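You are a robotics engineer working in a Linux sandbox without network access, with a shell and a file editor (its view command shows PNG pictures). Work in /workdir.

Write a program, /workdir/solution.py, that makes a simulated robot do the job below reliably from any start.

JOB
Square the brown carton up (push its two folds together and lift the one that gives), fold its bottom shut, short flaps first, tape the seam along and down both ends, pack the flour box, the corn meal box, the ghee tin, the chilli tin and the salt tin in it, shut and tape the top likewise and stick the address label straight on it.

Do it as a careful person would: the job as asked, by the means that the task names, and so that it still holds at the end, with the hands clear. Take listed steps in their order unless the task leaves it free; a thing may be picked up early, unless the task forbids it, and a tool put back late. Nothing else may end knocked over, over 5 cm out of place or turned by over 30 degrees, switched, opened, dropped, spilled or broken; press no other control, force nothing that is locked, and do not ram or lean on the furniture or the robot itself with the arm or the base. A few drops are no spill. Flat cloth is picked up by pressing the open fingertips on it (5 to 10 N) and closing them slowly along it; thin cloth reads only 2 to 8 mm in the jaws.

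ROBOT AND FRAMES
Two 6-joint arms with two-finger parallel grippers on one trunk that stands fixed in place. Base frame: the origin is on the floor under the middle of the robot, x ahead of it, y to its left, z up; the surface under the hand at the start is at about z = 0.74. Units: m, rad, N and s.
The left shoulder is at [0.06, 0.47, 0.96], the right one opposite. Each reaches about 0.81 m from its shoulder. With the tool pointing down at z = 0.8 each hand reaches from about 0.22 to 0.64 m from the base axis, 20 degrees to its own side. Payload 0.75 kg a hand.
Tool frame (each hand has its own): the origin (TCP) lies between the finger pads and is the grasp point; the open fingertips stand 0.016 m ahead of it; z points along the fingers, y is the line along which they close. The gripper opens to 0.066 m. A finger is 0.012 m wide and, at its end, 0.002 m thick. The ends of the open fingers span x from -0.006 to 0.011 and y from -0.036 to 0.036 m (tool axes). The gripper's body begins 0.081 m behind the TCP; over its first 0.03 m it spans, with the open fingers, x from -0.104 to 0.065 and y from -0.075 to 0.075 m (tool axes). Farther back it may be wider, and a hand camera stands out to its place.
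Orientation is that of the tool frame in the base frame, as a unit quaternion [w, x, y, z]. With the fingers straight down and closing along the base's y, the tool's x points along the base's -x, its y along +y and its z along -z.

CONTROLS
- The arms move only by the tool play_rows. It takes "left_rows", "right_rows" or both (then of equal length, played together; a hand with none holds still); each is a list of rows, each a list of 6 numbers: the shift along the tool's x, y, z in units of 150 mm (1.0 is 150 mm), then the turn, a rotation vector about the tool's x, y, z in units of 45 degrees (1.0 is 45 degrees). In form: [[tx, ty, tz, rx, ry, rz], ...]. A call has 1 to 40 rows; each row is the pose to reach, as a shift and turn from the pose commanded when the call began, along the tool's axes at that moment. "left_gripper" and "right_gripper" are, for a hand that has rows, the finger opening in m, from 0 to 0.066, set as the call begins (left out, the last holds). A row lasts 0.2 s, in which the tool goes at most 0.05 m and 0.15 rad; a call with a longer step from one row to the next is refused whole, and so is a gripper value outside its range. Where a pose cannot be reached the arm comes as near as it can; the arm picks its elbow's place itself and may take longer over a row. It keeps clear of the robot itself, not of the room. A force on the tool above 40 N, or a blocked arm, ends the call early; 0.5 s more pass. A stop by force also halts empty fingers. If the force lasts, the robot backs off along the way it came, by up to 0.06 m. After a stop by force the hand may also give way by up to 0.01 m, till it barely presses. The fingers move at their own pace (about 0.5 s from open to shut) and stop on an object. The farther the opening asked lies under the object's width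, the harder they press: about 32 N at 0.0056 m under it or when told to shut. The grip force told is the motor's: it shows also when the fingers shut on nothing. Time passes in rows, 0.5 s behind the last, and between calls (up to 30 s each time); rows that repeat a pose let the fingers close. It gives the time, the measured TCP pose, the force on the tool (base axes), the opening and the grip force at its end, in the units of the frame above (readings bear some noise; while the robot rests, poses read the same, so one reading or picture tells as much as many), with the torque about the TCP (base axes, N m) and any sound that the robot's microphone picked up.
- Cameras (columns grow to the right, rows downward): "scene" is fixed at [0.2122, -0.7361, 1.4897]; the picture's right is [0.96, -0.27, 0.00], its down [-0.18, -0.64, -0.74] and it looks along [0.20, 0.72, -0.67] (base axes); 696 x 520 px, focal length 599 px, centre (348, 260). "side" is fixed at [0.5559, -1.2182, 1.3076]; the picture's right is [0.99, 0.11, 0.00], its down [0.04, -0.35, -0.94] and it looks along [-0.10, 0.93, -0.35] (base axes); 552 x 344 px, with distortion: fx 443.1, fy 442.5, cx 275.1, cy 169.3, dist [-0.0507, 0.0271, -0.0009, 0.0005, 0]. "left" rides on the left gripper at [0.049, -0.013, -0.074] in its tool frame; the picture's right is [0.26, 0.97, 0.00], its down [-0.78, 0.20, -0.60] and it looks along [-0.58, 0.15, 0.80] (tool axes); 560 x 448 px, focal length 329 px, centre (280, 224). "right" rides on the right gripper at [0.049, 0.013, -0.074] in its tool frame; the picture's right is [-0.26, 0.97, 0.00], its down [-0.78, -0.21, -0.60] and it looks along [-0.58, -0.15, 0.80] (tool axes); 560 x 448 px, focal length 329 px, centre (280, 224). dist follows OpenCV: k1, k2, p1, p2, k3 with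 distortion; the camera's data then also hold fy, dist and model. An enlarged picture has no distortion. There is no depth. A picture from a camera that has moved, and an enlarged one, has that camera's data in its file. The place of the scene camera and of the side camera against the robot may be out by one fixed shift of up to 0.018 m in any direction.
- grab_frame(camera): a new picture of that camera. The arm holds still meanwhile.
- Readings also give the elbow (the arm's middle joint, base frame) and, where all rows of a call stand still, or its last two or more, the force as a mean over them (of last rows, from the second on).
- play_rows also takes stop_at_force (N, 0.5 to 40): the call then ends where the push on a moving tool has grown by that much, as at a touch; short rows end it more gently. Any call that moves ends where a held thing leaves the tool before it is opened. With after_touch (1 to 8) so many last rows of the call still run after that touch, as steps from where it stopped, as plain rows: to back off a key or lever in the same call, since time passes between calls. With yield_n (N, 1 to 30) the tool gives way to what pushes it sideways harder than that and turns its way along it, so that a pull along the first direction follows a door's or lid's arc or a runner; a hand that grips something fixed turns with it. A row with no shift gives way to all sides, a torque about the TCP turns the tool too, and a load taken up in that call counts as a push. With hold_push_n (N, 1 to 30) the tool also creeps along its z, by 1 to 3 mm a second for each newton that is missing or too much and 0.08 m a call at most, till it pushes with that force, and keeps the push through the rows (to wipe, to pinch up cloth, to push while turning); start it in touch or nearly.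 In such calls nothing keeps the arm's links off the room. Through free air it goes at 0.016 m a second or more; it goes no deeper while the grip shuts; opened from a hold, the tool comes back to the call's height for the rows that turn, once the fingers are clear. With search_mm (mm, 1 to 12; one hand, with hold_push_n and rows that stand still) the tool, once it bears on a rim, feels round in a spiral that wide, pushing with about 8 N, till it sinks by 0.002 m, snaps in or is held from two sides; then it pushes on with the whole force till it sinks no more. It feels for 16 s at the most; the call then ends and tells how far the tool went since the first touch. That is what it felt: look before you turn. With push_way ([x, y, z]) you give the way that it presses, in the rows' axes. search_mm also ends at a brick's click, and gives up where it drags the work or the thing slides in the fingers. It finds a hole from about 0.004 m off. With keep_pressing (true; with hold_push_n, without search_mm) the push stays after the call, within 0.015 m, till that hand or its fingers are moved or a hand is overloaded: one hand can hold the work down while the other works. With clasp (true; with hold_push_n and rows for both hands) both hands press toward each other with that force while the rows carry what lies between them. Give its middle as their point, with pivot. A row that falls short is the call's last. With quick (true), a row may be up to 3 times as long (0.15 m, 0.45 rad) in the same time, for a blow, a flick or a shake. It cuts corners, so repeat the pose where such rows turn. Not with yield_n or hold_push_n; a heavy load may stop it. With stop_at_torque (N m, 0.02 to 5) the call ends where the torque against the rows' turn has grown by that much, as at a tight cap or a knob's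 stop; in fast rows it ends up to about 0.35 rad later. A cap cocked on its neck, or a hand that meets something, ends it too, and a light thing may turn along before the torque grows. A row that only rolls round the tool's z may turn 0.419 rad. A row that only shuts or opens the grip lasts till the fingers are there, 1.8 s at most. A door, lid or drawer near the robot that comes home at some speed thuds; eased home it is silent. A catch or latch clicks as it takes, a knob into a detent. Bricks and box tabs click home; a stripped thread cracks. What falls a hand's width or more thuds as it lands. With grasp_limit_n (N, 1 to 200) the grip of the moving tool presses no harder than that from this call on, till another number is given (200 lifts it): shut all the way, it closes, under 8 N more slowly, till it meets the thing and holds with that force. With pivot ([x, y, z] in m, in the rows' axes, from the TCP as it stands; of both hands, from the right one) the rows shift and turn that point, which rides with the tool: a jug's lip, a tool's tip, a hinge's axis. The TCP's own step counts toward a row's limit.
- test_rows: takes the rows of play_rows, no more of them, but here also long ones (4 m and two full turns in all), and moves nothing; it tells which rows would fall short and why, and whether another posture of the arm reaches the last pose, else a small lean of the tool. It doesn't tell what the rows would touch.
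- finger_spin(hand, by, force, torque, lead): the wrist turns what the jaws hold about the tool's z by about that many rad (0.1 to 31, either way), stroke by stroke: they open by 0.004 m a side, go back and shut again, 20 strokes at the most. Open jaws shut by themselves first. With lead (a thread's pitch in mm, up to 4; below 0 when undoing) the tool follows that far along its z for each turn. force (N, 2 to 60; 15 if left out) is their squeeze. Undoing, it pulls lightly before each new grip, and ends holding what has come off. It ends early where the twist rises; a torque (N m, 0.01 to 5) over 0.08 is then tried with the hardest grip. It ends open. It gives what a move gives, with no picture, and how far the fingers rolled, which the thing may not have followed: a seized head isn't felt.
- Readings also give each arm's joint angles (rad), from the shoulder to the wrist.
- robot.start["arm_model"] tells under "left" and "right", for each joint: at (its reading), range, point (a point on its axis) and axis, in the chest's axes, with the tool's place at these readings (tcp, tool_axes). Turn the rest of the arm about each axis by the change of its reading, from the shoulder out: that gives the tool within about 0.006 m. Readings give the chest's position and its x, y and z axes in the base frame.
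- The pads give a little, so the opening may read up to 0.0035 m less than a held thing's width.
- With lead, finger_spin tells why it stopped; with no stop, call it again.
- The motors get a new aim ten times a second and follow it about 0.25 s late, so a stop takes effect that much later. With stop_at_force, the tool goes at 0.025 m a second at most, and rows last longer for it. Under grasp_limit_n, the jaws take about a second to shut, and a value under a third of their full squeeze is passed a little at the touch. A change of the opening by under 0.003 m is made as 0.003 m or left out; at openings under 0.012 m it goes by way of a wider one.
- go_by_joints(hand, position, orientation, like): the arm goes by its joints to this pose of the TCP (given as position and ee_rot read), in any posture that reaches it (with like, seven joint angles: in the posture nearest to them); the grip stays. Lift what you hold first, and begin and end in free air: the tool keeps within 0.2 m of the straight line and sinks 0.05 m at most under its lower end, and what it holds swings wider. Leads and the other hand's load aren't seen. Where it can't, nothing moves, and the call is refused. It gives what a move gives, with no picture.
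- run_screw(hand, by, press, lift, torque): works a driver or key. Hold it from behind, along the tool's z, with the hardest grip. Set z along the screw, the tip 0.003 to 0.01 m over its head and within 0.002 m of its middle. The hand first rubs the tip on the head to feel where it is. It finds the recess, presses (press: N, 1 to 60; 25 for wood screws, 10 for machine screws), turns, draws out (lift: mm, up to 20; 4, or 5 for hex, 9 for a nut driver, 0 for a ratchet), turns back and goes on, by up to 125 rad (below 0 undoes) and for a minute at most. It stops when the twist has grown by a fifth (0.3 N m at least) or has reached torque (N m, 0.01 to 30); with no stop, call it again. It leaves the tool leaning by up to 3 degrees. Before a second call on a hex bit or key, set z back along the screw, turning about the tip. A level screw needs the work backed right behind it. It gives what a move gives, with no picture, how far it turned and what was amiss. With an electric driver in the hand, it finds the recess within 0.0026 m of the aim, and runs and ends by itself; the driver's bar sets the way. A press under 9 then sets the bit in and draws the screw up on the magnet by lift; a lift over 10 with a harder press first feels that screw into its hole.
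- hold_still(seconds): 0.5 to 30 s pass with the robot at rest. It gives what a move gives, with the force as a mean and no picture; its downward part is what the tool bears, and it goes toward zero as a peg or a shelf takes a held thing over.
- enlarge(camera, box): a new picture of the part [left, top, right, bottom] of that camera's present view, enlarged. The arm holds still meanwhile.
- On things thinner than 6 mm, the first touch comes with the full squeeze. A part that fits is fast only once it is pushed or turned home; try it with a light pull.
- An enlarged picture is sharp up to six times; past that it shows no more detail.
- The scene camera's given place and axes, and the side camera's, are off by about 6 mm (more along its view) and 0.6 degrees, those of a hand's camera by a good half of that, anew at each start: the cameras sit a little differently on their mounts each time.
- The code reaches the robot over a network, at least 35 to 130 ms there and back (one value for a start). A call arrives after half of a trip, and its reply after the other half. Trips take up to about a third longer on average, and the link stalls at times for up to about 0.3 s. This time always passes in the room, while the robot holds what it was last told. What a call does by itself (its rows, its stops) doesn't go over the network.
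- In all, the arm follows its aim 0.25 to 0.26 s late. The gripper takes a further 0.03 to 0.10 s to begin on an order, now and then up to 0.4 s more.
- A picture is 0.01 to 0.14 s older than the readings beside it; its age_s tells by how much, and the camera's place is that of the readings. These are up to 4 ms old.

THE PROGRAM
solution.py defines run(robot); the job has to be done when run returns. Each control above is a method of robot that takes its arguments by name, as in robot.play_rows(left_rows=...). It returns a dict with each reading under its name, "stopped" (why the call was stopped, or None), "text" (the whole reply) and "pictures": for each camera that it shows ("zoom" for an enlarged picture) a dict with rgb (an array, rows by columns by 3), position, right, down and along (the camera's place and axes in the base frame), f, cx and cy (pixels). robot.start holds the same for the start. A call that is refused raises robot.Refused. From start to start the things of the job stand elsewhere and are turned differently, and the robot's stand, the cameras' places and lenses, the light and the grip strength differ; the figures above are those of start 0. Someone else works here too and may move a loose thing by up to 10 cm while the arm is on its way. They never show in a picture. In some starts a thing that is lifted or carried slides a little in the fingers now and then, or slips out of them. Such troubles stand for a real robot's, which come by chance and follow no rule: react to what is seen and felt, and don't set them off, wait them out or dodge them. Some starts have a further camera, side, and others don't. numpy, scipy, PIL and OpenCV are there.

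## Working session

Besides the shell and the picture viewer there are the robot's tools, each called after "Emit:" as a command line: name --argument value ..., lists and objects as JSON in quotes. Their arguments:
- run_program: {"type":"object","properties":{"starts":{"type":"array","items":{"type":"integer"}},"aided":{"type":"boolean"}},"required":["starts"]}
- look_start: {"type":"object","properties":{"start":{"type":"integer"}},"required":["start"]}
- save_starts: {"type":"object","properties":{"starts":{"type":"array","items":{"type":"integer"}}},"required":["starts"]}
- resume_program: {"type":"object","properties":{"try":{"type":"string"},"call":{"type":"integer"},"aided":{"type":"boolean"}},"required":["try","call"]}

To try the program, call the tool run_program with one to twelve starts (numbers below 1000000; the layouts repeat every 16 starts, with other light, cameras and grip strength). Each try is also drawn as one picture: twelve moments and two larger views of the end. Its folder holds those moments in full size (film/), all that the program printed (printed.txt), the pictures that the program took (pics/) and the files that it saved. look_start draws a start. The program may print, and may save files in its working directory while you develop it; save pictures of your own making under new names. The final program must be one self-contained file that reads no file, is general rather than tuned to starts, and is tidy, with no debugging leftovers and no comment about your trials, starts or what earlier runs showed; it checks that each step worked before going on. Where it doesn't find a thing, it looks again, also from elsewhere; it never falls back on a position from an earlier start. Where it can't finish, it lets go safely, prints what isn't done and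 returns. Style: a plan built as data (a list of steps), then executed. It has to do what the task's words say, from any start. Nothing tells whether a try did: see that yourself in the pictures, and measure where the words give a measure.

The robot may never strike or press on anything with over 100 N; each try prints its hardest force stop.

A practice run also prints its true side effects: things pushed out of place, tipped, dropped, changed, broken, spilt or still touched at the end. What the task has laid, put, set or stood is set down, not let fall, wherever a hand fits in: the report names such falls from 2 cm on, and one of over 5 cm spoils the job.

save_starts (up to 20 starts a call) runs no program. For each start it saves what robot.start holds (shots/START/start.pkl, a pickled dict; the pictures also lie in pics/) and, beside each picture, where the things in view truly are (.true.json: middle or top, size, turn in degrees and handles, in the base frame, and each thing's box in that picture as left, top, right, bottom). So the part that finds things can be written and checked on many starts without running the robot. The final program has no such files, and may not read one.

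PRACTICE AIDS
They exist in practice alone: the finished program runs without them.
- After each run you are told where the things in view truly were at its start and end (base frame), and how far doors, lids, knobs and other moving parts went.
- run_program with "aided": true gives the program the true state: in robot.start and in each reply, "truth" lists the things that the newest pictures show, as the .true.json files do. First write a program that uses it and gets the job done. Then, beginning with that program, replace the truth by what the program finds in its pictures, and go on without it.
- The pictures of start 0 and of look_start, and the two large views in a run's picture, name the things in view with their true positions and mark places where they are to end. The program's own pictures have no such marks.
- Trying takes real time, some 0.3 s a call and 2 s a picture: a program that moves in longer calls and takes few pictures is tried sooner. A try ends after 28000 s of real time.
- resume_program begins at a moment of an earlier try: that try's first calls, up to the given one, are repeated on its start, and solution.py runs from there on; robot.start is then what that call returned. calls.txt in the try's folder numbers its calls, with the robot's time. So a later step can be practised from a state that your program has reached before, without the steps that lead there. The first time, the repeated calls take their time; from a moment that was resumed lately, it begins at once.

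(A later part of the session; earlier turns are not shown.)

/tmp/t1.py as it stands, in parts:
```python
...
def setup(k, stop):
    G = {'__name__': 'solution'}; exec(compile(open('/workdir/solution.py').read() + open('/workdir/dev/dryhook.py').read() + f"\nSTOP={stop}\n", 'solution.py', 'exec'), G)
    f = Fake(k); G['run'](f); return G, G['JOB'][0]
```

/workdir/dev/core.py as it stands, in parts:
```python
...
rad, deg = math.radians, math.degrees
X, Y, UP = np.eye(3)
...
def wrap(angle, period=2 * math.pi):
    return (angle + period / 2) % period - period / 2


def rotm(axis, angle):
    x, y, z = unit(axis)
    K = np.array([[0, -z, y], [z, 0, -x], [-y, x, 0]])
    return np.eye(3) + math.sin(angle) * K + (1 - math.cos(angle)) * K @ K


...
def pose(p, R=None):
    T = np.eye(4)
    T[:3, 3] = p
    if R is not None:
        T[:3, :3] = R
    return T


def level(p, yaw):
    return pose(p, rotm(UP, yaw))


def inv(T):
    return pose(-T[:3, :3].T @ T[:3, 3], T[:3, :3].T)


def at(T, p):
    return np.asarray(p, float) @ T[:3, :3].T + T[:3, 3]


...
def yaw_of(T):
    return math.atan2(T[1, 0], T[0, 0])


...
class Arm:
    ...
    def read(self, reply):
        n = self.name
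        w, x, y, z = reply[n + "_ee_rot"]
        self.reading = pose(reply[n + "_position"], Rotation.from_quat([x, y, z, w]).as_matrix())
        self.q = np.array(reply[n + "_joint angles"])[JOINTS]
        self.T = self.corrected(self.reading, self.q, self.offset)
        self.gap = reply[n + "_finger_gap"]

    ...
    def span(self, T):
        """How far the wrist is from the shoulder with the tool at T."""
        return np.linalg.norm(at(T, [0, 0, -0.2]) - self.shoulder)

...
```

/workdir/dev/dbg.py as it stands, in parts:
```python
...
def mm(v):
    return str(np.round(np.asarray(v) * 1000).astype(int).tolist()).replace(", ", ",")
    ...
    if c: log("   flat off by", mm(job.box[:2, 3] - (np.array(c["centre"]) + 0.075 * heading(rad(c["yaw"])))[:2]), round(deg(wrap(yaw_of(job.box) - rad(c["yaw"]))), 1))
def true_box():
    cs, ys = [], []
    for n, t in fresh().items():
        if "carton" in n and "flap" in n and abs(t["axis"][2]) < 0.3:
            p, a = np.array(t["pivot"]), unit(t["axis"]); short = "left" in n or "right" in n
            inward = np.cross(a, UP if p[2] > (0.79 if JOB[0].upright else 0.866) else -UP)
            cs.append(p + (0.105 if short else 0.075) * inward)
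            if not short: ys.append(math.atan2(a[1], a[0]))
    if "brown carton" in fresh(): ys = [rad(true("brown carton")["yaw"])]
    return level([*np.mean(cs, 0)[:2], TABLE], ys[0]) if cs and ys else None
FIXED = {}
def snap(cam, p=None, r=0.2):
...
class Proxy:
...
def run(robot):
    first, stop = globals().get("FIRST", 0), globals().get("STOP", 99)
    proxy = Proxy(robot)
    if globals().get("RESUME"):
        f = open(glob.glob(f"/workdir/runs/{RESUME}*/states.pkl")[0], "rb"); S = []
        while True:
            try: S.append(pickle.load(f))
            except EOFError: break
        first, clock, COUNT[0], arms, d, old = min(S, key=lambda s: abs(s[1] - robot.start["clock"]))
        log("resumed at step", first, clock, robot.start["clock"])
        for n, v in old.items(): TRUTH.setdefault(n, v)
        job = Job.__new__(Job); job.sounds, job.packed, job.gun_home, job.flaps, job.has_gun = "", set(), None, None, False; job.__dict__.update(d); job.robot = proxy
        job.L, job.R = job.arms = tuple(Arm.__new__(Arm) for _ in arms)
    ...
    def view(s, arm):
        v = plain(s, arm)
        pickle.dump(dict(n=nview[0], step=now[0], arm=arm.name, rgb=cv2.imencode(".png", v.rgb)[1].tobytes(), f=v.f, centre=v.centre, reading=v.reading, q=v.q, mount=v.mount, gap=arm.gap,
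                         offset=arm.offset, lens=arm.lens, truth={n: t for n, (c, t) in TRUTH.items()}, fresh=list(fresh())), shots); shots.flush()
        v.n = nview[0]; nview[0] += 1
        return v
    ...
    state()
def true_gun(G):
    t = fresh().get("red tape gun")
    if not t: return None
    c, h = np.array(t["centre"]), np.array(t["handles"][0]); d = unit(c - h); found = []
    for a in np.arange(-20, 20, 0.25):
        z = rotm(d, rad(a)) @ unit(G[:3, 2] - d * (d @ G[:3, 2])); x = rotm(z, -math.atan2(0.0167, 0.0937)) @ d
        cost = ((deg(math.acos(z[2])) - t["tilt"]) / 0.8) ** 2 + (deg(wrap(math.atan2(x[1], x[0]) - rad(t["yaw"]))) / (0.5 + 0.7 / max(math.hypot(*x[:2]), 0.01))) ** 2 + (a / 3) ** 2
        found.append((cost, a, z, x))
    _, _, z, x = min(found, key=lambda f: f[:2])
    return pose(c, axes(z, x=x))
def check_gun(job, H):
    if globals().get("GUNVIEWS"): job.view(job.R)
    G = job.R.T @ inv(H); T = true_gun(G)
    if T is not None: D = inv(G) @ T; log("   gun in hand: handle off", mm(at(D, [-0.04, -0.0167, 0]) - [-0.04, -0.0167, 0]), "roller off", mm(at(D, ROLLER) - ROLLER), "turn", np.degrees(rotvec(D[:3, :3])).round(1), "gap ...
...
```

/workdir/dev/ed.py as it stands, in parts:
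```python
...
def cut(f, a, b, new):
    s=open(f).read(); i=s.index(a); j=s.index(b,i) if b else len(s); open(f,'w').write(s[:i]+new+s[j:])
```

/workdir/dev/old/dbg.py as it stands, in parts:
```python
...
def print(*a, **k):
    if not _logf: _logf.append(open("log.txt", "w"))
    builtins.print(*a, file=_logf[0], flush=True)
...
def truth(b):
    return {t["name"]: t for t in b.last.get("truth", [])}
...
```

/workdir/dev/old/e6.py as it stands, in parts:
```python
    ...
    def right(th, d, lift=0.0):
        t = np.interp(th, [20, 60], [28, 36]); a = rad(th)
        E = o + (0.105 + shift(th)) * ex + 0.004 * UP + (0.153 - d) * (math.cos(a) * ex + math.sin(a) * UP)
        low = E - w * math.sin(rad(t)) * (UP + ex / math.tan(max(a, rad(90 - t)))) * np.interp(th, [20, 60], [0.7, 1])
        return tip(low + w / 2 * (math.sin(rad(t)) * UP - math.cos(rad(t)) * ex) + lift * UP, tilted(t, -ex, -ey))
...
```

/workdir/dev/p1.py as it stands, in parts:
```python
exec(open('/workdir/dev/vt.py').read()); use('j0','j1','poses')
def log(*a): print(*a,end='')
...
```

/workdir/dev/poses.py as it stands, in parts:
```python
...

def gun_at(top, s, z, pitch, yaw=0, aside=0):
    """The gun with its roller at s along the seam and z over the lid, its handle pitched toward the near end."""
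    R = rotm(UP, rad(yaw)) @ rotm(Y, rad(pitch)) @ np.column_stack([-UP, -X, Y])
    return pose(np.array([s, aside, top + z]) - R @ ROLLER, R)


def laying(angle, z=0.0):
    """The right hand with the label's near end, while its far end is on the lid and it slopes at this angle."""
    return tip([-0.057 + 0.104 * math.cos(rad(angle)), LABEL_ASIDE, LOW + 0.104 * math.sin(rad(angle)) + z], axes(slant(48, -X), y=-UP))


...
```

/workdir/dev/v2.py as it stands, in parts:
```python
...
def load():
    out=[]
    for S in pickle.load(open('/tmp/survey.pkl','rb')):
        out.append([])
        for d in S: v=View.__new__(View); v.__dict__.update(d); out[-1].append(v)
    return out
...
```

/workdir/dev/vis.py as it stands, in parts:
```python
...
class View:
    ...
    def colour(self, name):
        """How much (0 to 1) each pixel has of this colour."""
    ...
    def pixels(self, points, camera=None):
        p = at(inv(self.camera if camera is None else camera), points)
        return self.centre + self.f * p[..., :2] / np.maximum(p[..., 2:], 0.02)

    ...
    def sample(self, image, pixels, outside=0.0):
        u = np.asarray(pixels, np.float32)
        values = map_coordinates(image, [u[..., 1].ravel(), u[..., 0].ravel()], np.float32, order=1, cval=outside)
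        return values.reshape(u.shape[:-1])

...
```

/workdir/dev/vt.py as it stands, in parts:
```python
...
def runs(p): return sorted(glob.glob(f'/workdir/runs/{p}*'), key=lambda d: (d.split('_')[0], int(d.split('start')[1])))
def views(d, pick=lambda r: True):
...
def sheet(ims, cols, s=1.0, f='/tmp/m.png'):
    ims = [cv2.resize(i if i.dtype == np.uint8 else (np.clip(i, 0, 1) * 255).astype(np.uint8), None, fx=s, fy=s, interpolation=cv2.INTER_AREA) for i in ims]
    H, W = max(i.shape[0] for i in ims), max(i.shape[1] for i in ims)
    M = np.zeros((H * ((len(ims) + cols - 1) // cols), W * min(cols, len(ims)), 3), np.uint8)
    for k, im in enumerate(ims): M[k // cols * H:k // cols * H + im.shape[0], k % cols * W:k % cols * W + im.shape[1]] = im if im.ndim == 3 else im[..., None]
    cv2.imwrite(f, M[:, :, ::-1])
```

```bash
cd /workdir/dev; cat j2.py; cat /tmp/t1.py
```

```text
# ---------------------------------------------------------------- squaring the carton up

def make_room(job):
    """Choose where each part of the job is done, and set aside the goods that stand in the way."""
    F, sites = job.box, job.sites
    sites["squaring"] = F if ready_to_square(job) else site(job, SQUARING, range(-105, -74, 10), F)
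    sites["bottom"] = site(job, TAPING[HIGH], range(155, 171, 5), level([job.near + 0.14, 0.02, TABLE], rad(155)))
    sites["shutting"] = site(job, SHUTTING, [90], sites["bottom"])
    sites["packing"] = site(job, PACKING, range(135, 171, 5), sites["bottom"])
    sites["top"] = site(job, TAPING[LOW], range(135, 171, 5), sites["packing"])
    sites["label"] = site(job, LABELLING, range(135, 171, 5), sites["top"])
    names = in_the_way(job)
    for name in names:
        taken, box = room_needed(job)
        set_aside(job, name, taken[taken[:, 2] < TABLE + 0.06], box)
    if names:
        measure_flat(job)


def room_needed(job):
    """Points that the carton and the left hand will take up in squaring it, and the rim of the open box in packing it."""
    sites = job.sites
    return (np.vstack([at(C, SQUARING.outline) for C in sliding_way(job, job.box, sites["squaring"])]
                      + [at(sites["squaring"], hand_points(SQUARING.left)), at(sites["shutting"], rim_points(0.26, 0.3))]),
            at(sites["packing"], rim_points(0.33, 0.27)))


def in_the_way(job, margin=0.015):
    """The goods that stand too near the room needed, from left to right."""
    taken, box = room_needed(job)
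    return [name for name in sorted(GOODS, key=lambda name: -job.spots[name][1, 3])
            if clearance(taken, discs(job, [name])) < margin or np.linalg.norm(box - job.spots[name][:3, 3], axis=1).min() < 0.075 + margin]


def ready_to_square(job):
    return suits(job, SQUARING, job.box) and abs(wrap(yaw_of(job.box) + math.pi / 2)) < rad(20)


def sliding_way(job, F, goal):
    """Frames from F to goal on which the flat carton stays off the table's far part."""
    way = [blend(F, goal, s) for s in np.linspace(0, 1, 9)]
    return [shifted(C, min(0, job.far + 0.003 - at(C, FLAT)[..., 0].max()) * X) for C in way]


def slide_flat(job):
    """Slide and turn the flat carton, with both hands pressing on it, to where it can be squared up."""
    for _ in range(6):
        F, goal = job.box, job.sites["squaring"]
        if ready_to_square(job):
            return
        turn = np.clip(wrap(yaw_of(goal) - yaw_of(F)), -1.2, 1.2)
        way = sliding_way(job, F, level(goal[:3, 3], yaw_of(F) + turn))
        across = F[:3, :3].T @ heading(math.pi / 2 - turn / 2)

        def hand(arm, C, z=0.0):
            p = at(C, np.clip(0.13 * arm.side * across - 0.03 * F[0, :3], [-0.14, -0.09, 0], [0.14, 0.09, 0])) + (0.008 + z) * UP
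            out = (p - arm.shoulder) * [1, 1, 0]
            return tip(p, axes(slant(np.interp(np.linalg.norm(out), [0.55, 0.7], [12, 36]), unit(out)), x=-out))

        for arm in job.arms:
            job.ready(arm, [hand(arm, F, 0.13)] + [hand(arm, C) for C in way])
        job.move({arm: hand(arm, F, 0.025) for arm in job.arms}, grips={job.L: 0, job.R: 0})
        job.settle(*job.arms)
        job.move({arm: hand(arm, F) for arm in job.arms}, pushes={arm: -6 * UP for arm in job.arms}, step=0.01)
        drag = {arm: 2.5 * unit(hand(arm, way[-1])[:3, 3] - hand(arm, way[-2])[:3, 3] + 1e-6) - 6 * UP for arm in job.arms}
        job.move({arm: [hand(arm, C) for C in way[1:]] for arm in job.arms}, pushes=drag, step=0.012, rest=1)
        brief("slid")  #D
        job.move({arm: hand(arm, way[-1], 0.015) for arm in job.arms}, step=0.008)
        job.move({arm: hand(arm, way[-1], 0.15) for arm in job.arms}, grips={job.L: 0.066, job.R: 0.066})
        job.box = way[-1]
        measure_flat(job)
    if margins(job, SQUARING, [job.box]).min() < -0.012:
        raise Trouble("the flat carton could not be slid to a clear place")


def lift_fold(job, lean):
    """Push the folds together, lift the one that gives and lead it up till the walls stand. Returns whether they do."""
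    L, R, F = job.L, job.R, job.box
    ex = F[:3, 0]
    left, right = lambda *how: F @ behind_fold(*how), lambda angle, out=0, up=0: F @ on_fold(angle, out, up, lean)
    span = lambda: np.linalg.norm(R.tips - L.tips)

    def lead(angles, force, down, step=0.01):
        low = angles[0] < 20
        stopped = job.move({L: [left(a) for a in angles], R: [right(a) for a in angles]}, step=step, rest=int(low),
                           pushes={L: force * ex - 1.5 * low * UP, R: -force * ex - down * UP})
        brief(f"to{angles[-1]} span={mm(span())} slack={mm((R.lag - L.lag) @ ex)}")  #D
        return not stopped and (R.lag - L.lag) @ ex < 0.022

    job.ready(L, [left(2, 0.01, 0.12), left(2), left(90)])
    job.ready(R, [right(2, 0.007, 0.12), right(2), right(94), right(137)])
    job.move({L: left(2, 0.01, 0.015), R: right(2, 0.007, 0.015)}, grips={L: 0.04, R: HOOK})
    job.settle(L, R)
    job.move({L: left(2, 0.008), R: right(2, 0.007)}, pushes={L: -1.5 * UP, R: -2 * UP}, step=0.008, rest=1)
    held, flat = lead([2], 8, 1.5, 0.008), span()
    if held and lead([10], 17, 0, 0.006) and lead([25, 35], 7, 2):
        if span() > flat - 0.008:
            lead([2], 4, 0)
        elif lead([45], 5, 3) and lead([58, 70, 80, 92], 4, 5):
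            return True
    job.move({arm: shifted(arm.aim, -0.025 * arm.side * ex) for arm in job.arms}, step=0.008)
    job.move({arm: shifted(arm.aim, 0.18 * UP) for arm in job.arms})
    return False


def break_in(job):
    """Lead the lifted fold on past square and hold it there, so that the walls stay standing."""
    L, R, F = job.L, job.R, job.box
    ex = F[:3, 0]
    job.move({R: F @ on_fold(94)}, pushes={R: -4 * ex - 8 * UP}, rest=1)
    brief("press")  #D
    job.move({L: [shifted(L.aim, -0.03 * ex + 0.04 * UP), shifted(L.aim, -0.14 * ex + 0.2 * UP)]})
    job.move({R: [F @ on_fold(a) for a in np.linspace(94, 137, 6)]}, pushes={R: -6 * UP}, step=0.008)
    brief("over")  #D
    job.wait(8)
    job.move({R: [F @ on_fold(a) for a in np.linspace(137, 94, 6)]}, pushes={R: -3 * UP}, step=0.008)
    brief("back")  #D
    job.move({R: [shifted(R.aim, 0.03 * ex + 0.012 * UP), shifted(R.aim, 0.05 * ex + 0.08 * UP)]}, step=0.012)
    brief("free")  #D


def tube(values):
    return placed(carton([0] * 4, [0] * 4, values[3], LYING))(values)


def square_up(job):
    slide_flat(job)
    F = job.box
    lifted = lift_fold(job, (13, 18, 10, 22, 15)[job.attempt])
    if lifted:
        break_in(job)
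    job.move({}, grips={job.L: 0.066, job.R: 0.066})
    guess = values_of(shifted(F, 0.08 * F[:3, 0])) + [0.2] if lifted else values_of(F) + [rad(88)]
    job.shear = measure(job, tube, guess, [0.03, 0.03, 0.15, 0.4], 0.15 * lifted, [3])[3]
    state("tube")  #D


# ---------------------------------------------------------------- turning and moving the box

def tumbling(E, goal, middle):
    """Frames on which the box turns about its middle from E to goal, just off the table."""
    corners = slab([0, 0, middle], [0.217, 0.157, 2 * middle])
    way = [blend(E @ pose(middle * UP), goal @ pose(middle * UP), s) @ pose(-middle * UP) for s in np.linspace(0, 1, 7)]
    return [shifted(C, (TABLE + 0.018 - at(C, corners)[:, 2].min()) * UP) for C in way] + [goal]


def carry_by_flap(job, arm, H, way):
    """Pinch a flap, with the tool at H in the box's frame, and lead the box through the frames of way."""
    poses = [C @ H for C in way]
    job.ready(arm, [shifted(backed(poses[0], 0.075), 0.06 * UP), backed(poses[0], 0.07)] + poses)
    job.move({arm: backed(poses[0], 0.065)}, grips={arm: 0.055})
    job.settle(arm)
    job.move({arm: poses[0]}, step=0.015)
    job.move({}, grips={arm: 0}, rest=3, grasp_limit_n=200)
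    brief("pinch", arm.name[0].upper())  #D
    held = 0.0006 < arm.gap < 0.007 and not job.move({arm: poses[1:-1]}, step=0.015, turn=0.08)
    brief("over", arm.name[0].upper())  #D
    if held:
        job.move({arm: poses[-1]}, step=0.008, rest=1)
        brief("down", arm.name[0].upper())  #D
    job.move({}, grips={arm: 0.035}, rest=2)
    job.move({arm: [backed(arm.aim, 0.07), shifted(backed(arm.aim, 0.08), 0.04 * UP)]}, step=0.02)
    job.move({}, grips={arm: 0.066})
    return held


def clasp(job, hand, way, gap):
    """Take the box between both hands, at hand(side, away) in its frame, and lead it through the frames of way."""
    arms = job.arms
    hands = lambda C, away=0: {arm: C @ hand(arm.side, away) for arm in arms}
    squeeze = lambda C: {arm: 6 * (hands(C)[arm] - hands(C, 1)[arm])[:3, 3] for arm in arms}
    for arm in arms:
        beside = hands(way[0], 0.035)[arm]
        job.ready(arm, [shifted(beside, 0.12 * UP), beside] + [hands(C)[arm] for C in way])
    job.move(hands(way[0], 0.03), grips={arm: gap for arm in arms})
    job.settle(*arms)
    job.move(hands(way[0]), pushes=squeeze(way[0]), step=0.01)
    brief("clasp")  #D
    held = sum(arm.lag @ arm.push / 6 for arm in arms) > -0.014
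    if held:
        job.move({arm: [hands(C)[arm] for C in way[1:-1]] for arm in arms}, pushes=squeeze(way[-1]), step=0.015, turn=0.08)
        brief("over")  #D
        job.move(hands(way[-1]), pushes=squeeze(way[-1]), step=0.008, turn=0.08)
        brief("down")  #D
    C = way[-1 if held else 0]
    job.move(hands(C, 0.015), step=0.006)
    job.move({arm: [T, shifted(T, (TABLE + 0.27 - T[2, 3]) * UP)] for arm, T in hands(C, 0.045).items()})
    job.move({}, grips={arm: 0.066 for arm in arms})
    return held


def stand_up(job):
    """Stand the tube on its top flaps, so that its bottom is up."""
    E, goal = job.box @ lying(job.shear), job.sites["shutting"]
    if clasp(job, at_tube, [E] + tumbling(E, goal, 0.1275), 0.042):
        measure_box(job, goal, 0, 0)
    else:
        job.shear = measure(job, tube, values_of(job.box) + [job.shear], [0.03, 0.03, 0.15, 0.4], 0.15, [3])[3]


def shift_open_box(job, name, work):
    """Carry the box, bottom up, by a long flap to the site of this name unless it is near enough."""
    goal = job.sites[name]
    for _ in range(3):
        B = job.box
        if abs(wrap(yaw_of(B) - yaw_of(goal))) < rad(9) and (suits(job, work, B) or apart(B, goal)[0] < 0.008):
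            return
        way = [B] + [shifted(blend(B, goal, s), 0.012 * UP) for s in np.linspace(0, 1, 5)] + [goal]
        measure_box(job, goal if carry_by_flap(job, job.L, ON_LONG_FLAP, way) else B, 0, job.flaps[2:].mean())
    if margins(job, work, [job.box]).min() < -0.015:
        raise Trouble("the box could not be brought to a good place")


# ---------------------------------------------------------------- flaps

def follow(job, arms, stages, place, normal, force=None):
    """Lead hands through stages (angle, more force), each pushing along its normal with what it takes to keep up."""
    force = force or {arm: 0.0 for arm in arms}
    for angle, more in stages:
        n = {arm: normal(arm, angle) for arm in arms}
        if job.move({arm: place(arm, angle) for arm in arms}, pushes={arm: (force[arm] + more) * n[arm] for arm in arms}, step=0.012):
            raise Trouble("a hand was stopped at a flap")
        for arm in arms:
            force[arm] = np.clip(force[arm] + more + 0.8 * (arm.lag @ n[arm]) / arm.give(n[arm]), 0, 14)
        state(f"{angle} " + " ".join(f"{force[arm]:.1f} {mm(arm.lag)}" for arm in arms)) if VERBOSE or (angle, more) == stages[-1] else 0  #D
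    return force


def inward(B, kind):
    """The way to push a flap shut, by hand and angle."""
    return lambda arm, a: B[:3, :3] @ -(math.cos(rad(max(a, 0))) * outward(kind, arm.side) + math.sin(rad(max(a, 0))) * UP)


FOLDING = [(0, 1), (8, 4), (16, 1), (25, 0), (35, 0), (48, 0), (62, 0), (76, 0), (90, 0)]


def fold_bottom(job, kind, beyond, hold):
    """Fold a pair of the bottom's flaps in and on through the angles beyond, and hold them there for some seconds."""
    B, arms = job.box, job.arms
    place = lambda arm, angle, off=0.005: B @ bottom_flap(kind, arm.side, angle, off)
    for arm in arms:
        job.ready(arm, [shifted(place(arm, 0, 0.035), 0.05 * UP)] + [place(arm, a) for a in [0, 45, 90] + beyond])
    job.move({arm: place(arm, 0, 0.03) for arm in arms}, grips={arm: 0.05 * (kind == "long") for arm in arms})
    job.settle(*arms)
    follow(job, arms, FOLDING + [(a, 0) for a in beyond], place, inward(B, kind))
    job.wait(hold)
    back = [(120, 0.005), (90, 0.005), (80, 0.03)] if kind == "short" else [(60, 0.005), (30, 0.02), (10, 0.035)]
    job.move({arm: [place(arm, *way) for way in back] for arm in arms}, step=0.02)
    job.move({arm: shifted(arm.aim, (TABLE + 0.29 - arm.tips[2]) * UP) for arm in arms})
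    job.move({}, grips={arm: 0.066 for arm in arms})
    state("off")  #D


def fold_bottom_short(job):
    shift_open_box(job, "shutting", SHUTTING)
    fold_bottom(job, "short", [105, 120, 135, 150], 10)
    measure_box(job, job.box, 0, 88)


def fold_bottom_long(job):
    if abs(job.flaps[0]) < 15:
        shift_open_box(job, "bottom", TAPING[HIGH])
    fold_bottom(job, "long", [90], 6)
    measure_box(job, job.box, 48, 88)
import sys, os
sys.argv = ['dry.py']
exec(open('/workdir/dev/dry.py').read())
def setup(k, stop):
    G = {'__name__': 'solution'}; exec(compile(open('/workdir/solution.py').read() + open('/workdir/dev/dryhook.py').read() + f"\nSTOP={stop}\n", 'solution.py', 'exec'), G)
    f = Fake(k); G['run'](f); return G, G['JOB'][0]
```

```bash
cd /workdir/dev; cat j4.py j5.py dry.py dryhook.py dr
```

```text
# ---------------------------------------------------------------- turning over and packing

def turn_over(job):
    """Tip the box onto its far end between both hands, then take it by a flap and stand it on its bottom."""
    B, goal = job.box, job.sites["packing"]
    way = [B @ on_end(angle, height) for angle, height in ((0, 0.1), (0, 0.125), (20, 0.15), (45, 0.16), (70, 0.15), (90, 0.125), (90, 0.1086))]
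    if not clasp(job, at_wall, way, 0.042):
        raise Trouble("the box could not be tipped over")
    shape = placed(carton([math.pi / 2] * 4, [0] * 4, 0, rotm(Y, -math.pi / 2)))
    measure(job, shape, values_of(shifted(B, -0.0275 * B[:3, 0])), [0.03, 0.03, 0.15], 0.2)
    E = shifted(job.box, 0.0275 * job.box[:3, 0]) @ on_end(90, 0.1086)
    log("   on end off by", mm(E[:3, 3] - way[-1][:3, 3]), round(deg(yaw_of(job.box) - yaw_of(B)), 1)); state()  #D
    job.park(job.L)
    if not carry_by_flap(job, job.R, ON_SHORT_FLAP, [E] + tumbling(E, goal @ OVERTURNED, 0.0894)):
        raise Trouble("the box could not be stood on its bottom")
    job.upright = True
    measure_box(job, goal, 0, 0)


def shift_full_box(job, name, work):
    """Slide the upright box, between both hands, to the site of this name unless it is near enough."""
    goal = job.sites[name]
    for _ in range(3):
        B = job.box
        if abs(wrap(yaw_of(B) - yaw_of(goal))) < rad(9) and (suits(job, work, B) or apart(B, goal)[0] < 0.008):
            return
        held = clasp(job, at_full_box, [blend(B, goal, s) for s in np.linspace(0, 1, 5)], 0.066)
        measure_box(job, goal if held else B, job.flaps[:2].mean(), job.flaps[2:].mean())
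    if margins(job, work, [job.box]).min() < -0.015:
        raise Trouble("the box could not be brought to a good place")


def splay(job, kind):
    """Bend a pair of the top's flaps outward, so that they leave room for the hand."""
    B, arms = job.box, job.arms
    place = lambda arm, angle, off=0.004: B @ inside_flap(kind, arm.side, angle, off)
    normal = lambda arm, angle: B[:3, :3] @ slant(90 + min(angle, -22), outward(kind, arm.side))
    for arm in arms:
        job.ready(arm, [shifted(place(arm, 0, 0.028), 0.07 * UP)] + [place(arm, a) for a in (0, -45, -102)])
    job.move({arm: place(arm, 0, 0.028) for arm in arms}, grips={arm: 0.05 * (kind == "long") for arm in arms})
    job.settle(*arms)
    follow(job, arms, [(-angle, more) for angle, more in FOLDING + [(102, 0)]], place, normal)
    job.move({arm: [place(arm, -80), place(arm, -50, 0.015), shifted(place(arm, -40, 0.02), 0.1 * UP)] for arm in arms}, step=0.02)
    job.move({}, grips={arm: 0.066 for arm in arms})
    state("off")  #D


def open_wide(job):
    shift_full_box(job, "packing", PACKING)
    if job.flaps[:2].max() > -35:
        splay(job, "long")
        measure_box(job, job.box, -53, job.flaps[2:].mean())
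    if job.flaps[2:].max() > -35:
        splay(job, "short")
        measure_box(job, job.box, -53, -53)


def pack(job):
    """Stand the tins in the far half of the box, and lay the two boxes, one on the other, in its near half."""
    R, B = job.R, job.box
    job.ready(R, [R.gaze(np.array([max(B[0, 3] - 0.08, 0.25), B[1, 3] - 0.33, TABLE + 0.4]), B[:3, 3] + 0.08 * UP)])
    box = watch_box(job, job.view(R))
    boxes = sorted(GOODS[:2], key=lambda name: np.linalg.norm(job.spots[name][:3, 3] - job.L.shoulder))
    for name, (slot, lean) in zip([*GOODS[2:], *boxes], SLOTS):
        transfer(job, name, lambda F: box() @ slot, lean, 0.2)
        check_spot(job, name)  #D
        if shows(name, job.view(job.L), job.spots[name]):
            job.packed.add(name)
    measure_box(job, job.box, -53, -53)


SHUTTING_TOP = [(-50, 0), (-36, 1), (-22, 1), (-8, 1), (4, 0), (16, 0), (28, 0), (40, 0), (52, 0), (64, 0), (77, 0), (90, 0)]


def come_behind(job, arms, kind, gap):
    """Bring hands to the outside of splayed top flaps. Returns where they are to be, by angle."""
    B = job.box
    place = lambda arm, angle, off=0.005: B @ top_flap(kind, arm.side, angle, off)
    for arm in arms:
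        job.ready(arm, [above(arm, place(arm, -56, 0.025), 0.1)] + [place(arm, a) for a in (-56, 0, 45, 95)])
    job.move({arm: place(arm, -56, 0.025) for arm in arms}, grips={arm: gap for arm in arms}, rest=1)
    job.settle(*arms)
    return place


def leave_flaps(job, place):
    job.move({arm: [place(arm, 70), place(arm, 40, 0.02), shifted(place(arm, 30, 0.03), 0.1 * UP)] for arm in job.arms}, step=0.02)
    job.move({}, grips={arm: 0.066 for arm in job.arms})
    state("off")  #D


def fold_top_short(job):
    push = inward(job.box, "short")
    place = come_behind(job, job.arms, "short", 0)
    force = follow(job, job.arms, SHUTTING_TOP + [(97, 0)], place, push)
    follow(job, [job.R], [(110, 0), (125, 0)], place, push, force)
    job.wait(10)
    leave_flaps(job, place)
    measure_box(job, job.box, -53, 60)


def hold_short_flaps(job):
    """Press both short flaps down with the left hand. Returns its way off them."""
    L, B = job.L, job.box
    press = lambda s, z: B @ presser(yaw_of(B), s, z)
    job.ready(L, [press(-0.046, 0.12), press(-0.046, 0.04), press(-0.046, -0.02)])
    job.move({L: press(-0.046, 0.052)}, grips={L: 0})
    job.settle(L)
    for s, z, force in ((-0.046, 0.025, 2), (-0.046, 0.01, 5), (-0.048, -0.004, 7), (-0.05, -0.01, 9)):
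        job.move({L: press(s, z)}, pushes={L: -force * UP}, step=0.01)
    brief("presser", "L")  #D
    return [shifted(press(-0.05, 0.02), -0.005 * B[:3, 1]), shifted(press(-0.05, 0.12), -0.04 * B[:3, 1])]


def fold_top_long(job):
    """Hold the short flaps down while the right long flap comes over them, then fold the left one."""
    L, R, B = job.L, job.R, job.box
    push = inward(B, "long")
    job.ready(R, [B @ shifted(top_flap("long", -1, -56, 0.025), 0.1 * UP)])
    way_off = hold_short_flaps(job) if job.flaps[:2].max() < 0 else [L.aim]
    place = come_behind(job, [R], "long", 0.04)
    force = follow(job, [R], SHUTTING_TOP[:5] + [(14, 0), (24, 0), (33, 0), (42, 0)], place, push)
    job.move({L: way_off}, step=0.015)
    follow(job, [R], SHUTTING_TOP[8:], place, push, force)
    job.move({}, pushes={R: -12 * UP})
    come_behind(job, [L], "long", 0.04)
    follow(job, [L], SHUTTING_TOP + [(90, 0)], place, push)
    job.wait(10)
    leave_flaps(job, place)
    measure_box(job, B, 45, 90)


# ---------------------------------------------------------------- the label

def take_label(job):
    """Pinch the label's free end and peel it off its feeder."""
    R = job.R
    F = seek(job, "label")
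    F = level([*F[:2, 3], TABLE + 0.075], wrap(yaw_of(F), math.pi))
    T = F @ ON_LABEL
    raised = F @ tip([-0.035, 0, 0.16], axes(slant(82, X), y=-UP))
    job.ready(R, [backed(T, 0.07), T, shifted(T, 0.04 * UP), raised])
    job.move({R: backed(T, 0.03)}, grips={R: 0.035})
    job.settle(R)
    job.move({R: T}, step=0.01)
    job.move({}, grips={R: 0}, rest=4, grasp_limit_n=200)
    check_label(job, "shut")  #D
    job.move({R: shifted(T, 0.03 * UP + 0.005 * F[:3, 0])}, step=0.005)
    job.move({R: raised}, step=0.012)
    check_label(job, "up")  #D


def stick_label(job):
    """Lay the label on the lid, far end first, and press it on all over."""
    shift_full_box(job, "label", LABELLING)
    R, B = job.R, job.box
    job.park(job.L)
    take_label(job)
    job.ready(R, [B @ laying(50, 0.08), B @ laying(50), B @ laying(25), B @ laying(0)])
    job.move({R: B @ laying(50, 0.02)})
    job.settle(R)
    check_label(job, "over")  #D
    job.move({R: [B @ laying(angle) for angle in (50, 38, 25, 12)]}, step=0.008)
    job.move({R: B @ laying(0, 0.004)}, pushes={R: -2 * UP}, step=0.008)
    check_label(job, "laid")  #D
    job.move({R: shifted(R.aim, 0.002 * UP)}, grips={R: 0.012}, rest=2)
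    job.move({R: shifted(R.aim, 0.03 * B[:3, 0] + 0.006 * UP)}, step=0.006)
    job.move({R: shifted(R.aim, 0.02 * B[:3, 0] + 0.07 * UP)})
    check_label(job, "off")  #D
    job.ready(R, [B @ on_lid(-0.043, 0.06), B @ on_lid(0.043, 0)])
    job.move({R: B @ on_lid(-0.043, 0.025)}, grips={R: 0.02})
    job.settle(R)
    for s in (-0.043, -0.014, 0.014, 0.043):
        job.move({R: B @ on_lid(s, 0.02)})
        job.move({R: B @ on_lid(s, 0)}, pushes={R: -8 * UP}, step=0.008, rest=2)
        check_label(job, f"pressed {s}")  #D
        job.move({R: B @ on_lid(s, 0.02)}, step=0.012)
    job.move({R: B @ on_lid(0.043, 0.15)}, grips={R: 0.066})
    measure_box(job, B, 90, 90)
    check_label(job, "end")  #D


def labelled(job):
    """Whether the last pictures show the label lying on the lid, along the seam."""
    views = [seen_as("label", view)[0] for view in job.views]
    masks = [ramp(-view.warm, -0.3, -0.15) for view in views]
    B, shape = job.box, placed([slab([0, 0, LOW], [0.114, 0.076, 0.0004])])
    x, share, n = fit(shape, values_of(shifted(B, LABEL_ASIDE * B[:3, 1])), [0.02, 0.02, 0.2], views, masks, (14, 10, 7, 5, 4))
    log("   labelled?", mm(at(inv(B), [*x[:2], TABLE])), round(deg(wrap(x[2] - yaw_of(B))), 1), round(share, 2), n)  #D
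    return share > 0.45 and abs(wrap(x[2] - yaw_of(B))) < rad(10)
"""dry.py START... : runs /workdir/solution.py on a stand-in robot that only follows its aims"""
import sys, pickle, glob, json, os, numpy as np
from scipy.spatial.transform import Rotation
class Fake:
    class Refused(Exception): pass
    def __init__(s, k):
        s.start = pickle.load(open(f'/workdir/shots/{k}/start.pkl', 'rb')); T = {}
        for f in glob.glob(f'/workdir/shots/{k}/pics/*.true.json'):
            for t in json.load(open(f))['things']: T[t['name']] = t
        s.start['truth'] = list(T.values()); s.r = dict(s.start); s.n = s.pics = s.rows = 0; s.dry = True; s.k = k
    def reply(s, **more):
        s.n += 1; r = dict(s.r); r.update(stopped=None, text='', heard=None, pictures={}); r['clock'] = s.r['clock'] + 0.7
        for a in s.bot.arms:
            q, miss = a.ik(a.aim, a.q_aim)
            step = len([l for l in open('log.txt') if l.startswith('==')]) + 1 if miss > 1e-3 else 0
            if miss > 1e-3 and step not in s.__dict__.setdefault('told', set()): s.told.add(step); print(step, 'DRY: unreachable', a.name, round(miss, 3), np.round(a.aim[:3, 3], 3), np.round(q, 2))
            T = a.fk(q)[0]; x, y, z, w = Rotation.from_matrix(T[:3, :3]).as_quat()
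            r[a.name + '_position'] = T[:3, 3].tolist(); r[a.name + '_ee_rot'] = [w, x, y, z]; r[a.name + '_joint angles'] = list(q[:2]) + [0] + list(q[2:])
        r.update(more); s.r = r; return r
    def play_rows(s, **k):
        more = {}
        for n in ('left', 'right'):
            if n + '_rows' in k:
                R = np.array([[0] * 6] + k[n + '_rows']); assert 1 < len(R) <= 41
                assert np.linalg.norm(np.diff(R[:, :3], axis=0), axis=1).max() * 0.15 <= 0.05
                Q = Rotation.from_rotvec(R[:, 3:] * np.pi / 4); assert (Q[:-1].inv() * Q[1:]).magnitude().max() <= 0.15
                rows = len(R) - 1
            if n + '_gripper' in k: assert 0 <= k[n + '_gripper'] <= 0.066, k[n + '_gripper']; more[n + '_finger_gap'] = max(k[n + '_gripper'], 0.002)
        s.rows += rows; s.r['clock'] += 0.2 * rows
        return s.reply(**more)
    def go_by_joints(s, **k): s.r['clock'] += 1; return s.reply()
    def hold_still(s, seconds): return s.reply()
    def test_rows(s, **k): return s.reply()
    def grab_frame(s, camera): s.pics += 1; return dict(pictures={camera: s.start['pictures'][camera]}, truth=s.start['truth'], stopped=None, text='')
    def enlarge(s, camera, box): s.pics += 1; return dict(pictures={'zoom': s.start['pictures'][camera]}, truth=s.start['truth'], stopped=None, text='')
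os.makedirs('/tmp/dry', exist_ok=True); os.chdir('/tmp/dry')
for k in sys.argv[1:]:
    G = {'__name__': 'solution'}; exec(compile(open('/workdir/solution.py').read() + open('/workdir/dev/dryhook.py').read(), 'solution.py', 'exec'), G)
    f = Fake(int(k)); G['run'](f); L = open('log.txt').read(); print(f'start {k}: {f.n} calls, {f.r["clock"]:.0f} s', len([l for l in L.splitlines() if 'aside' in l]), [l for l in L.splitlines() if l.startswith('==')][-1][:30])

def dry_hook(job):
    """stand-ins for everything that needs the real world"""
    G = globals()
    EDGE=[.27,.261,.175,.22,.28,.27,.22,.165,.18,.27,.18,.335,.228,.255,.318,.273]
    GUN={0:(.53,-.24,0),1:(.478,-.258,2),2:(.384,-.151,10),3:(.424,-.199,0),4:(.47,-.2,10),5:(.51,-.235,10),6:(.40,-.21,20),7:(.40,-.27,5),8:(.506,-.183,-1),9:(.51,-.24,15),10:(.47,-.25,0),11:(.6,-.18,3),12:(.515,-.269,-1),13:(.48,-.25,15),14:(.534,-.151,10),15:(.463,-.239,16)}
    i = job.robot.r.k
    c = true('brown carton') or dict(centre=[.376,.085],yaw=-91); y = rad(c['yaw'])
    job.box = level([*(np.array(c['centre'][:2])+0.075*heading(y)[:2]),TABLE],y); job.near=max(EDGE[i],0.17); job.far=max(job.near+0.36,at(job.box,FLAT)[...,0].max()); job.left=0.62
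    for n in GOODS:
        t = true(n) or dict(centre=[0.45,0.45],yaw=0); job.spots[n] = level([*t['centre'][:2],TABLE],rad(t['yaw']+90))
    g=GUN[i]; job.spots['tape gun']=level([*g[:2],TABLE],rad(g[2])); t=true('address label'); job.spots['label']=level([*t['centre'][:2],TABLE],rad(t['yaw']+90))
    job.park(); G['FIRST'] = 2
    G['find'] = lambda name, views, allowed: job.spots[name] if views else None
    G['track'] = lambda name, view, F: F
    G['swing'] = lambda score, x, hinges: x; G['coverage'] = lambda *a: 0; G['PLAN'] = [s._replace(worked=lambda job: True) if 'tape' in s.name or 'label' in s.name else s for s in PLAN]
    G['shows'] = G['holds'] = G['holds_gun'] = lambda *a: True
    for k in ('check_flat', 'check_spot', 'check_box', 'check_gun', 'check_roller', 'check_label', 'state', 'brief'): G[k] = lambda *a, **k: 0
    G['fit'] = lambda shape, guess, *a, **k: (np.array(guess, float), 1.0, 100)
    G['cardboard'] = lambda v: v
    class V:
        arm = None; n = 0; rgb = np.zeros((2, 2, 3), np.uint8); f = centre = reading = q = mount = 0
    Job.view = lambda s, arm: type("W", (V,), dict(arm=arm))(); G["standing"] = lambda job: lambda v: np.zeros((1, 8, 3))
#!/bin/bash
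cd /workdir/dev; sed 's#/tmp/dry#/tmp/dry2#g' dry.py > /tmp/dry2.py
python3 dry.py 0 1 2 3 4 5 6 7 > /tmp/d1.txt 2>&1 &
python3 /tmp/dry2.py 8 9 10 11 12 13 14 15 > /tmp/d2.txt 2>&1; wait; cat /tmp/d1.txt /tmp/d2.txt
```

```bash
cd /workdir/dev; cat > /tmp/rm.py <<'E'
def roller_aside(view, B, top, s):
    """How far beside the seam, and how high over the lid, the view shows the roller, which is about s along the seam; or None."""
    ys, zs = np.arange(-0.08, 0.0801, 0.001), np.arange(-0.02, 0.07, 0.001)
    spread = lambda image, points: view.sample(image, view.pixels(at(B, np.array(points)[:, None] + top * UP + ys[:, None] * Y)))
    lid = spread(view.light, np.outer(max(s + 0.035, -0.095) + np.arange(0, 0.03, 0.002), X)).mean(0)
    groove = (np.minimum(np.roll(lid, 4), np.roll(lid, -4)) - lid) * (np.abs(ys) < 0.02)
    band = spread((2 * view.colour("orange") - 1) * (1 - view.hidden), (s + 0.01) * X + np.outer(zs, UP))
    pattern = -np.ones((28, 61), np.float32)
    pattern[8:, 6:-6] = 1
    match = cv2.matchTemplate(band.astype(np.float32), pattern, cv2.TM_CCORR) / pattern.size
    i, j = np.unravel_index(np.argmax(match), match.shape)
    return ys[j + 30] - ys[np.argmax(groove)], zs[i + 8] + 0.013, match.max(), groove.max(), ys[np.argmax(groove)], band
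E
cat > /tmp/a.py <<'E'
exec(open('/workdir/dev/vt.py').read()); exec(open('/tmp/rm.py').read())
ROLLER = np.array([0.141, -0.050, 0.0])
src = open('/workdir/dev/dbg.py').read()
exec(src[src.index('def true_box'):src.index('FIXED = {}')].replace('JOB[0].upright', 'False')); exec(src[src.index('def true_gun'):src.index('def check_gun')])
ims = []
for r in ('102_start2','103','104'):
    d = runs(r)[0]; f = open(d + '/states.pkl', 'rb'); S = []
    while True:
        try: S.append(pickle.load(f))
        except EOFError: break
    B = S[-1][4]['box']
    for v in views(r, lambda r: r['step']>=8 and r['arm']=='left'):
        fresh = lambda: {n: v.truth[n] for n in v.fresh}
        true = lambda n: v.truth.get(n)
        G = B @ pose([0,0,0], np.column_stack([-UP, -X, Y])); T = true_gun(G); TB = true_box()
        if T is None or TB is None: print(r, v.n, 'no truth'); continue
        TB = level(TB[:3, 3], yaw_of(B) + wrap(yaw_of(TB) - yaw_of(B), math.pi)); p = at(inv(TB) @ T, ROLLER) - 0.1788 * UP
        o = roller_aside(v, B, 0.1788, p[0]); ims.append(o[-1][::-1] / 2 + 0.5)
        print(r, v.n, 'true', mm(p), 'seen', mm(o[:2]), np.round(o[2:4], 2), mm(o[4]))
sheet(ims, 4, 2)
E
python3 /tmp/a.py
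```

```text
102_start2 5 true [-155,37,43] seen [37,49] [0.35 0.27] -2
102_start2 6 true [-137,0,-43] seen [0,7] [0.6  0.32] -2
102_start2 7 true [-116,1,5] seen [1,14] [0.84 0.36] -2
102_start2 8 true [-110,-3,10] seen [-2,34] [0.59 0.31] -2
102_start2 9 true [-49,-3,12] seen [-3,39] [0.57 0.37] -1
102_start2 10 true [-105,6,100] seen [52,1] [0.07 0.33] -2
103 0 true [-155,37,43] seen [37,49] [0.36 0.27] -2
103 2 true [-101,10,92] seen [-1,1] [0.3  0.24] -2
104 0 true [-155,37,43] seen [37,50] [0.36 0.27] -2
104 2 true [-51,10,12] seen [-30,9] [0.24 0.09] 1
104 3 true [14,23,14] seen [32,41] [0.28 0.01] 9
```

View /tmp/m.png

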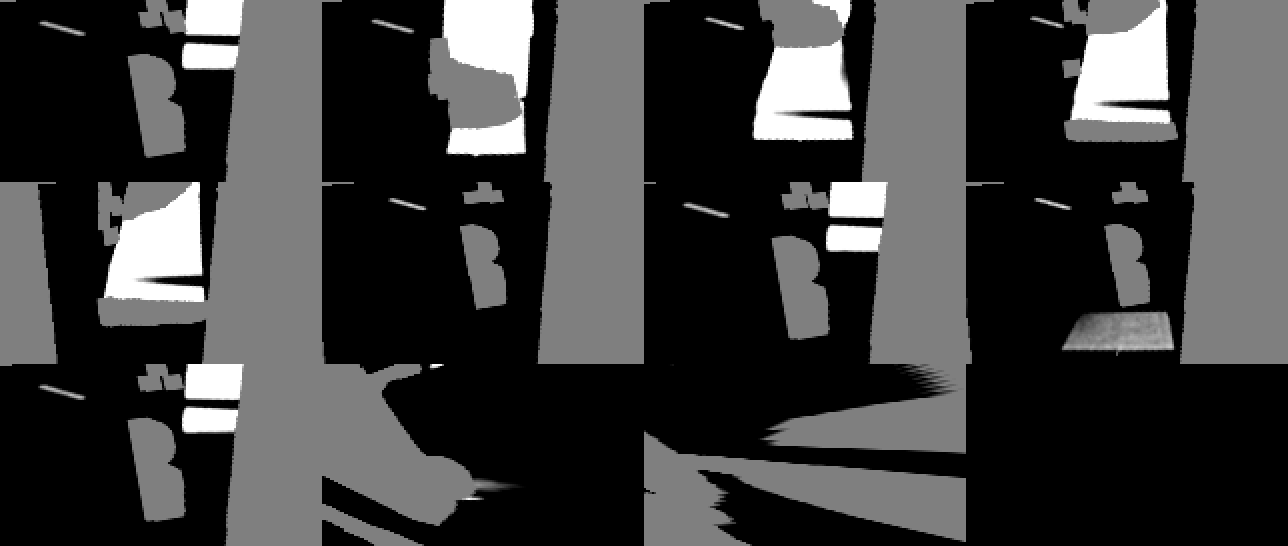

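```bash
cd /workdir/dev; ./lg 104 110 | sed -n 1,45p | cut -c1-110 | awk 'NR>6'; echo; grep -n -B3 -A28 "p5[0-9]" ../runs/103_start2/log.txt | cut -c1-120 | tail -42
```

```text
   [-122,8,-80] p-4 3  read [-117,9,-86] g22.0 true [-124,2,-87] tz -0.02 phi -3 F [ -9. -13.  -7.]
   [-122,8,-80] p-4 6  read [-99,7,-84] g23.5 true [-124,-1,-89] tz -0.03 phi 0 F [-13. -21.  -4.]
   [-122,8,-76] p-4 6  read [-99,7,-80] g23.5 true [-122,1,-85] tz -0.02 phi 0 F [ -8.  -7. -10.]
   [-122,8,-72] p-4 6  read [-99,6,-75] g23.5 true [-124,-3,-80] tz -0.03 phi 1 F [ -8.  -5. -12.]
   [-122,8,-68] p-4 6  read [-100,4,-69] g23.5 true [-123,-4,-74] tz -0.03 phi 0 F [ -6.  -3. -12.]
   [-122,8,-64] p-4 6  read [-99,5,-67] g23.5 true [-123,-4,-72] tz -0.03 phi 0 F [ -6.  -7. -12.]
   [-122,8,-60] p-4 6  read [-99,5,-62] g23.4 true [-124,-3,-68] tz -0.03 phi 1 F [ -6.  -6. -11.]
   [-122,8,-56] p-4 6  read [-99,4,-55] g23.4 true [-124,-5,-60] tz -0.04 phi 1 F [ -7.  -2. -10.]
   [-122,8,-52] p-4 6  read [-99,4,-52] g23.4 true [-124,-5,-57] tz -0.04 phi 1 F [ -6.  -3. -10.]
      heard rip 424.9
   [-122,8,-48] p-4 6  read [-98,4,-47] g23.4 true [-122,-5,-51] tz -0.04 phi 0 F [ -5.  -1. -10.]
   [-122,8,-44] p-4 6  read [-98,3,-43] g23.4 true [-122,-5,-48] tz -0.04 phi 0 F [ -5.   0. -10.]
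   [-122,8,-40] p-4 6  read [-99,4,-37] g23.4 true [-124,-5,-42] tz -0.04 phi 1 F [ -4.   1. -10.]
      heard rip 427.4
   [-122,8,-36] p-4 6  read [-98,3,-33] g23.4 true [-123,-5,-38] tz -0.04 phi 1 F [ -2.   6. -10.]
   [-122,8,-32] p-4 6  read [-99,3,-30] g23.4 true [-123,-5,-36] tz -0.04 phi 1 F [ -3.   7. -10.]
   [-122,8,-28] p-4 6  read [-98,3,-24] g23.4 true [-122,-4,-28] tz -0.04 phi 1 F [ -0.  13. -12.]
   [-122,8,-24] p-4 6  read [-98,3,-17] g23.4 true [-122,-4,-21] tz -0.04 phi 1 F [  3.  18. -11.]
   [-122,8,-20] p-4 6  read [-98,3,-17] g23.4 true [-123,-4,-22] tz -0.03 phi 1 F [  2.  17. -10.]
   [-122,8,-16] p-4 6  read [-98,3,-16] g23.4 true [-123,-4,-21] tz -0.03 phi 1 F [  2.  15. -11.]
      heard rip 431.9
   [-122,8,-12] p-4 6  read [-98,3,-10] g23.4 true [-122,-5,-14] tz -0.04 phi 1 F [  3.  18. -12.]
   [-122,8,-8] p-4 6  read [-98,3,-6] g23.4 true [-123,-4,-10] tz -0.03 phi 1 F [  3.  19. -12.]
   [-124,8,-8] p-4   read [-127,6,-7] g21.9 true [-130,0,-8] tz -0.04 phi -3 F [  8.  20. -12.]
   [-124,8,20] p4   read [-121,10,16] g21.9 true [-124,4,15] tz -0.02 phi 4 F [ -6. -15.  -3.]
   [-100,8,25] p11   read [-98,7,20] g21.9 true [-101,-1,19] tz -0.02 phi 11 F [ -5. -25.   4.]
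      heard rip 439.3
   [-100,8,13] p11  -6 read [-98,7,13] g21.9 true [-100,2,12] tz -0.02 phi 11 F [ -2. -12.  10.]
   [-90,8,13] p11  -6 read [-96,10,13] g21.9 true [-98,4,12] tz -0.02 phi 12 F [ -4. -18.  10.]
   [-80,8,13] p11  -6 read [-87,10,12] g21.9 true [-89,4,12] tz -0.02 phi 12 F [ -3. -17.   9.]
      heard rip 442.2
   [-70,8,13] p11  -6 read [-76,9,13] g21.9 true [-79,4,12] tz -0.02 phi 12 F [ -2. -11.   4.]
      heard rip 443.2
   [-60,8,13] p11  -6 read [-69,10,13] g21.9 true [-70,4,12] tz -0.02 phi 12 F [ -3. -18.   9.]
back up one
   [-75,8,30] p11   read [-76,10,33] g21.9 true [-78,5,33] tz -0.02 phi 12 F [  2.  18. -13.]
   [-85,8,25] p11   read [-87,8,25] g21.9 true [-89,3,25] tz -0.02 phi 12 F [ 0.  3. -2.]
      heard rip 446.8
   [-85,8,13] p11  -6 read [-86,6,12] g21.9 true [-89,5,12] tz 0.00 phi 12 F [ -2. -13.  13.]
```

```bash
cd /workdir/dev; for r in 102 103; do echo == $r; grep -E "^ +\[1[0-9][0-9],|heard|^ +\[9" ../runs/${r}_start2/log.txt | cut -c1-115 | tail -32; done
```

```text
== 102
== 103
      heard rip 428.1
      heard snap, rip 439.2
      heard rip 452.4
      heard rip 454.6
      heard snap 461.7
      heard rip 473.4
      heard rip 474.3
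      heard rip 476.3
```

```bash
cd /workdir/dev; cp j3.py /tmp/j3_old.py; python3 - <<'E'
exec(open('ed.py').read())
cut('poses.py', 'def gun_at(', 'def laying(', '''def gun_at(top, s, z, pitch, yaw=0, aside=0, tilt=0):
    """The gun with its roller at s along the seam and z over the lid, its handle pitched toward the near end and tilted to the right."""
    R = rotm(X, -rad(tilt)) @ rotm(UP, rad(yaw)) @ rotm(Y, rad(pitch)) @ np.column_stack([-UP, -X, Y])
    return pose(np.array([s, aside, top + z]) - R @ ROLLER, R)


''')
E
cat ed.py; grep -n "def laying" poses.py; ./b >/dev/null; cat > /tmp/a.py <<'E'
exec(open('/tmp/t1.py').read())
import io, contextlib
P = [(-0.122, -0.062, -4, 0, 0.005, 5), (-0.122, -0.008, -4, 0, 0.005, 5), (-0.124, 0.02, 4, 0, 0, 5), (-0.1, 0.025, 11,0,0,0), (-0.1, 0.013, 11), (0.114, 0.013, 11), (0.13, 0.02, 55, 13), (0.122, -0.018, 55, 13, -0.01), (0.122, -0.055, 55, 13, -0.01)]
for k in map(int, sys.argv[1:] or os.environ['K'].split()):
    G, job = setup(k, 2); g = G
    out = []
    for name, top in (('bottom', g['HIGH']), ('top', g['LOW'])):
        B = job.sites[name]
        out.append(f"{name} {g['mm'](B[:2,3])} {g['deg'](g['yaw_of'](B)):.0f} {g['mm']([job.R.span(B @ g['gun_at'](top, *p) @ g['SAGGED']) for p in P])} m{g['mm'](g['margins'](job, g['TAPING'][top], [B])[:,0])}")
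    print(k, *out, sep='\n   ')
E
K="0 2 11 14" python3 /tmp/a.py
```

```text
def sub(f, a, b, n=1):
    s=open(f).read(); assert a in s, (f, a); open(f,'w').write(s.replace(a,b) if n==0 else s.replace(a,b,n))
def cut(f, a, b, new):
    s=open(f).read(); i=s.index(a); j=s.index(b,i) if b else len(s); open(f,'w').write(s[:i]+new+s[j:])
124:def laying(angle, z=0.0):
0
   bottom [375,-20] 155 [518,543,543,550,543,520,486,475,464] m[35,13,46,50,84,29,40]
   top [385,40] 150 [512,529,531,547,542,546,549,545,541] m[88,19,100,60,82,63,107]
2
   bottom [330,40] 160 [534,558,559,569,562,546,517,507,497] m[104,-3,61,100,27,-2,2]
   top [350,60] 155 [516,533,534,548,543,543,541,537,532] m[146,20,82,120,14,43,15]
11
   bottom [400,-40] 155 [530,554,552,554,547,512,464,453,442] m[4,3,7,10,124,54,25]
   top [410,20] 145 [502,520,523,542,537,550,560,556,551] m[38,12,41,20,131,63,39]
14
   bottom [373,10] 155 [531,555,556,566,559,543,513,503,493] m[49,0,3,0,134,27,40]
   top [393,40] 150 [518,535,536,552,547,549,548,544,540] m[80,18,25,20,122,63,39]
```

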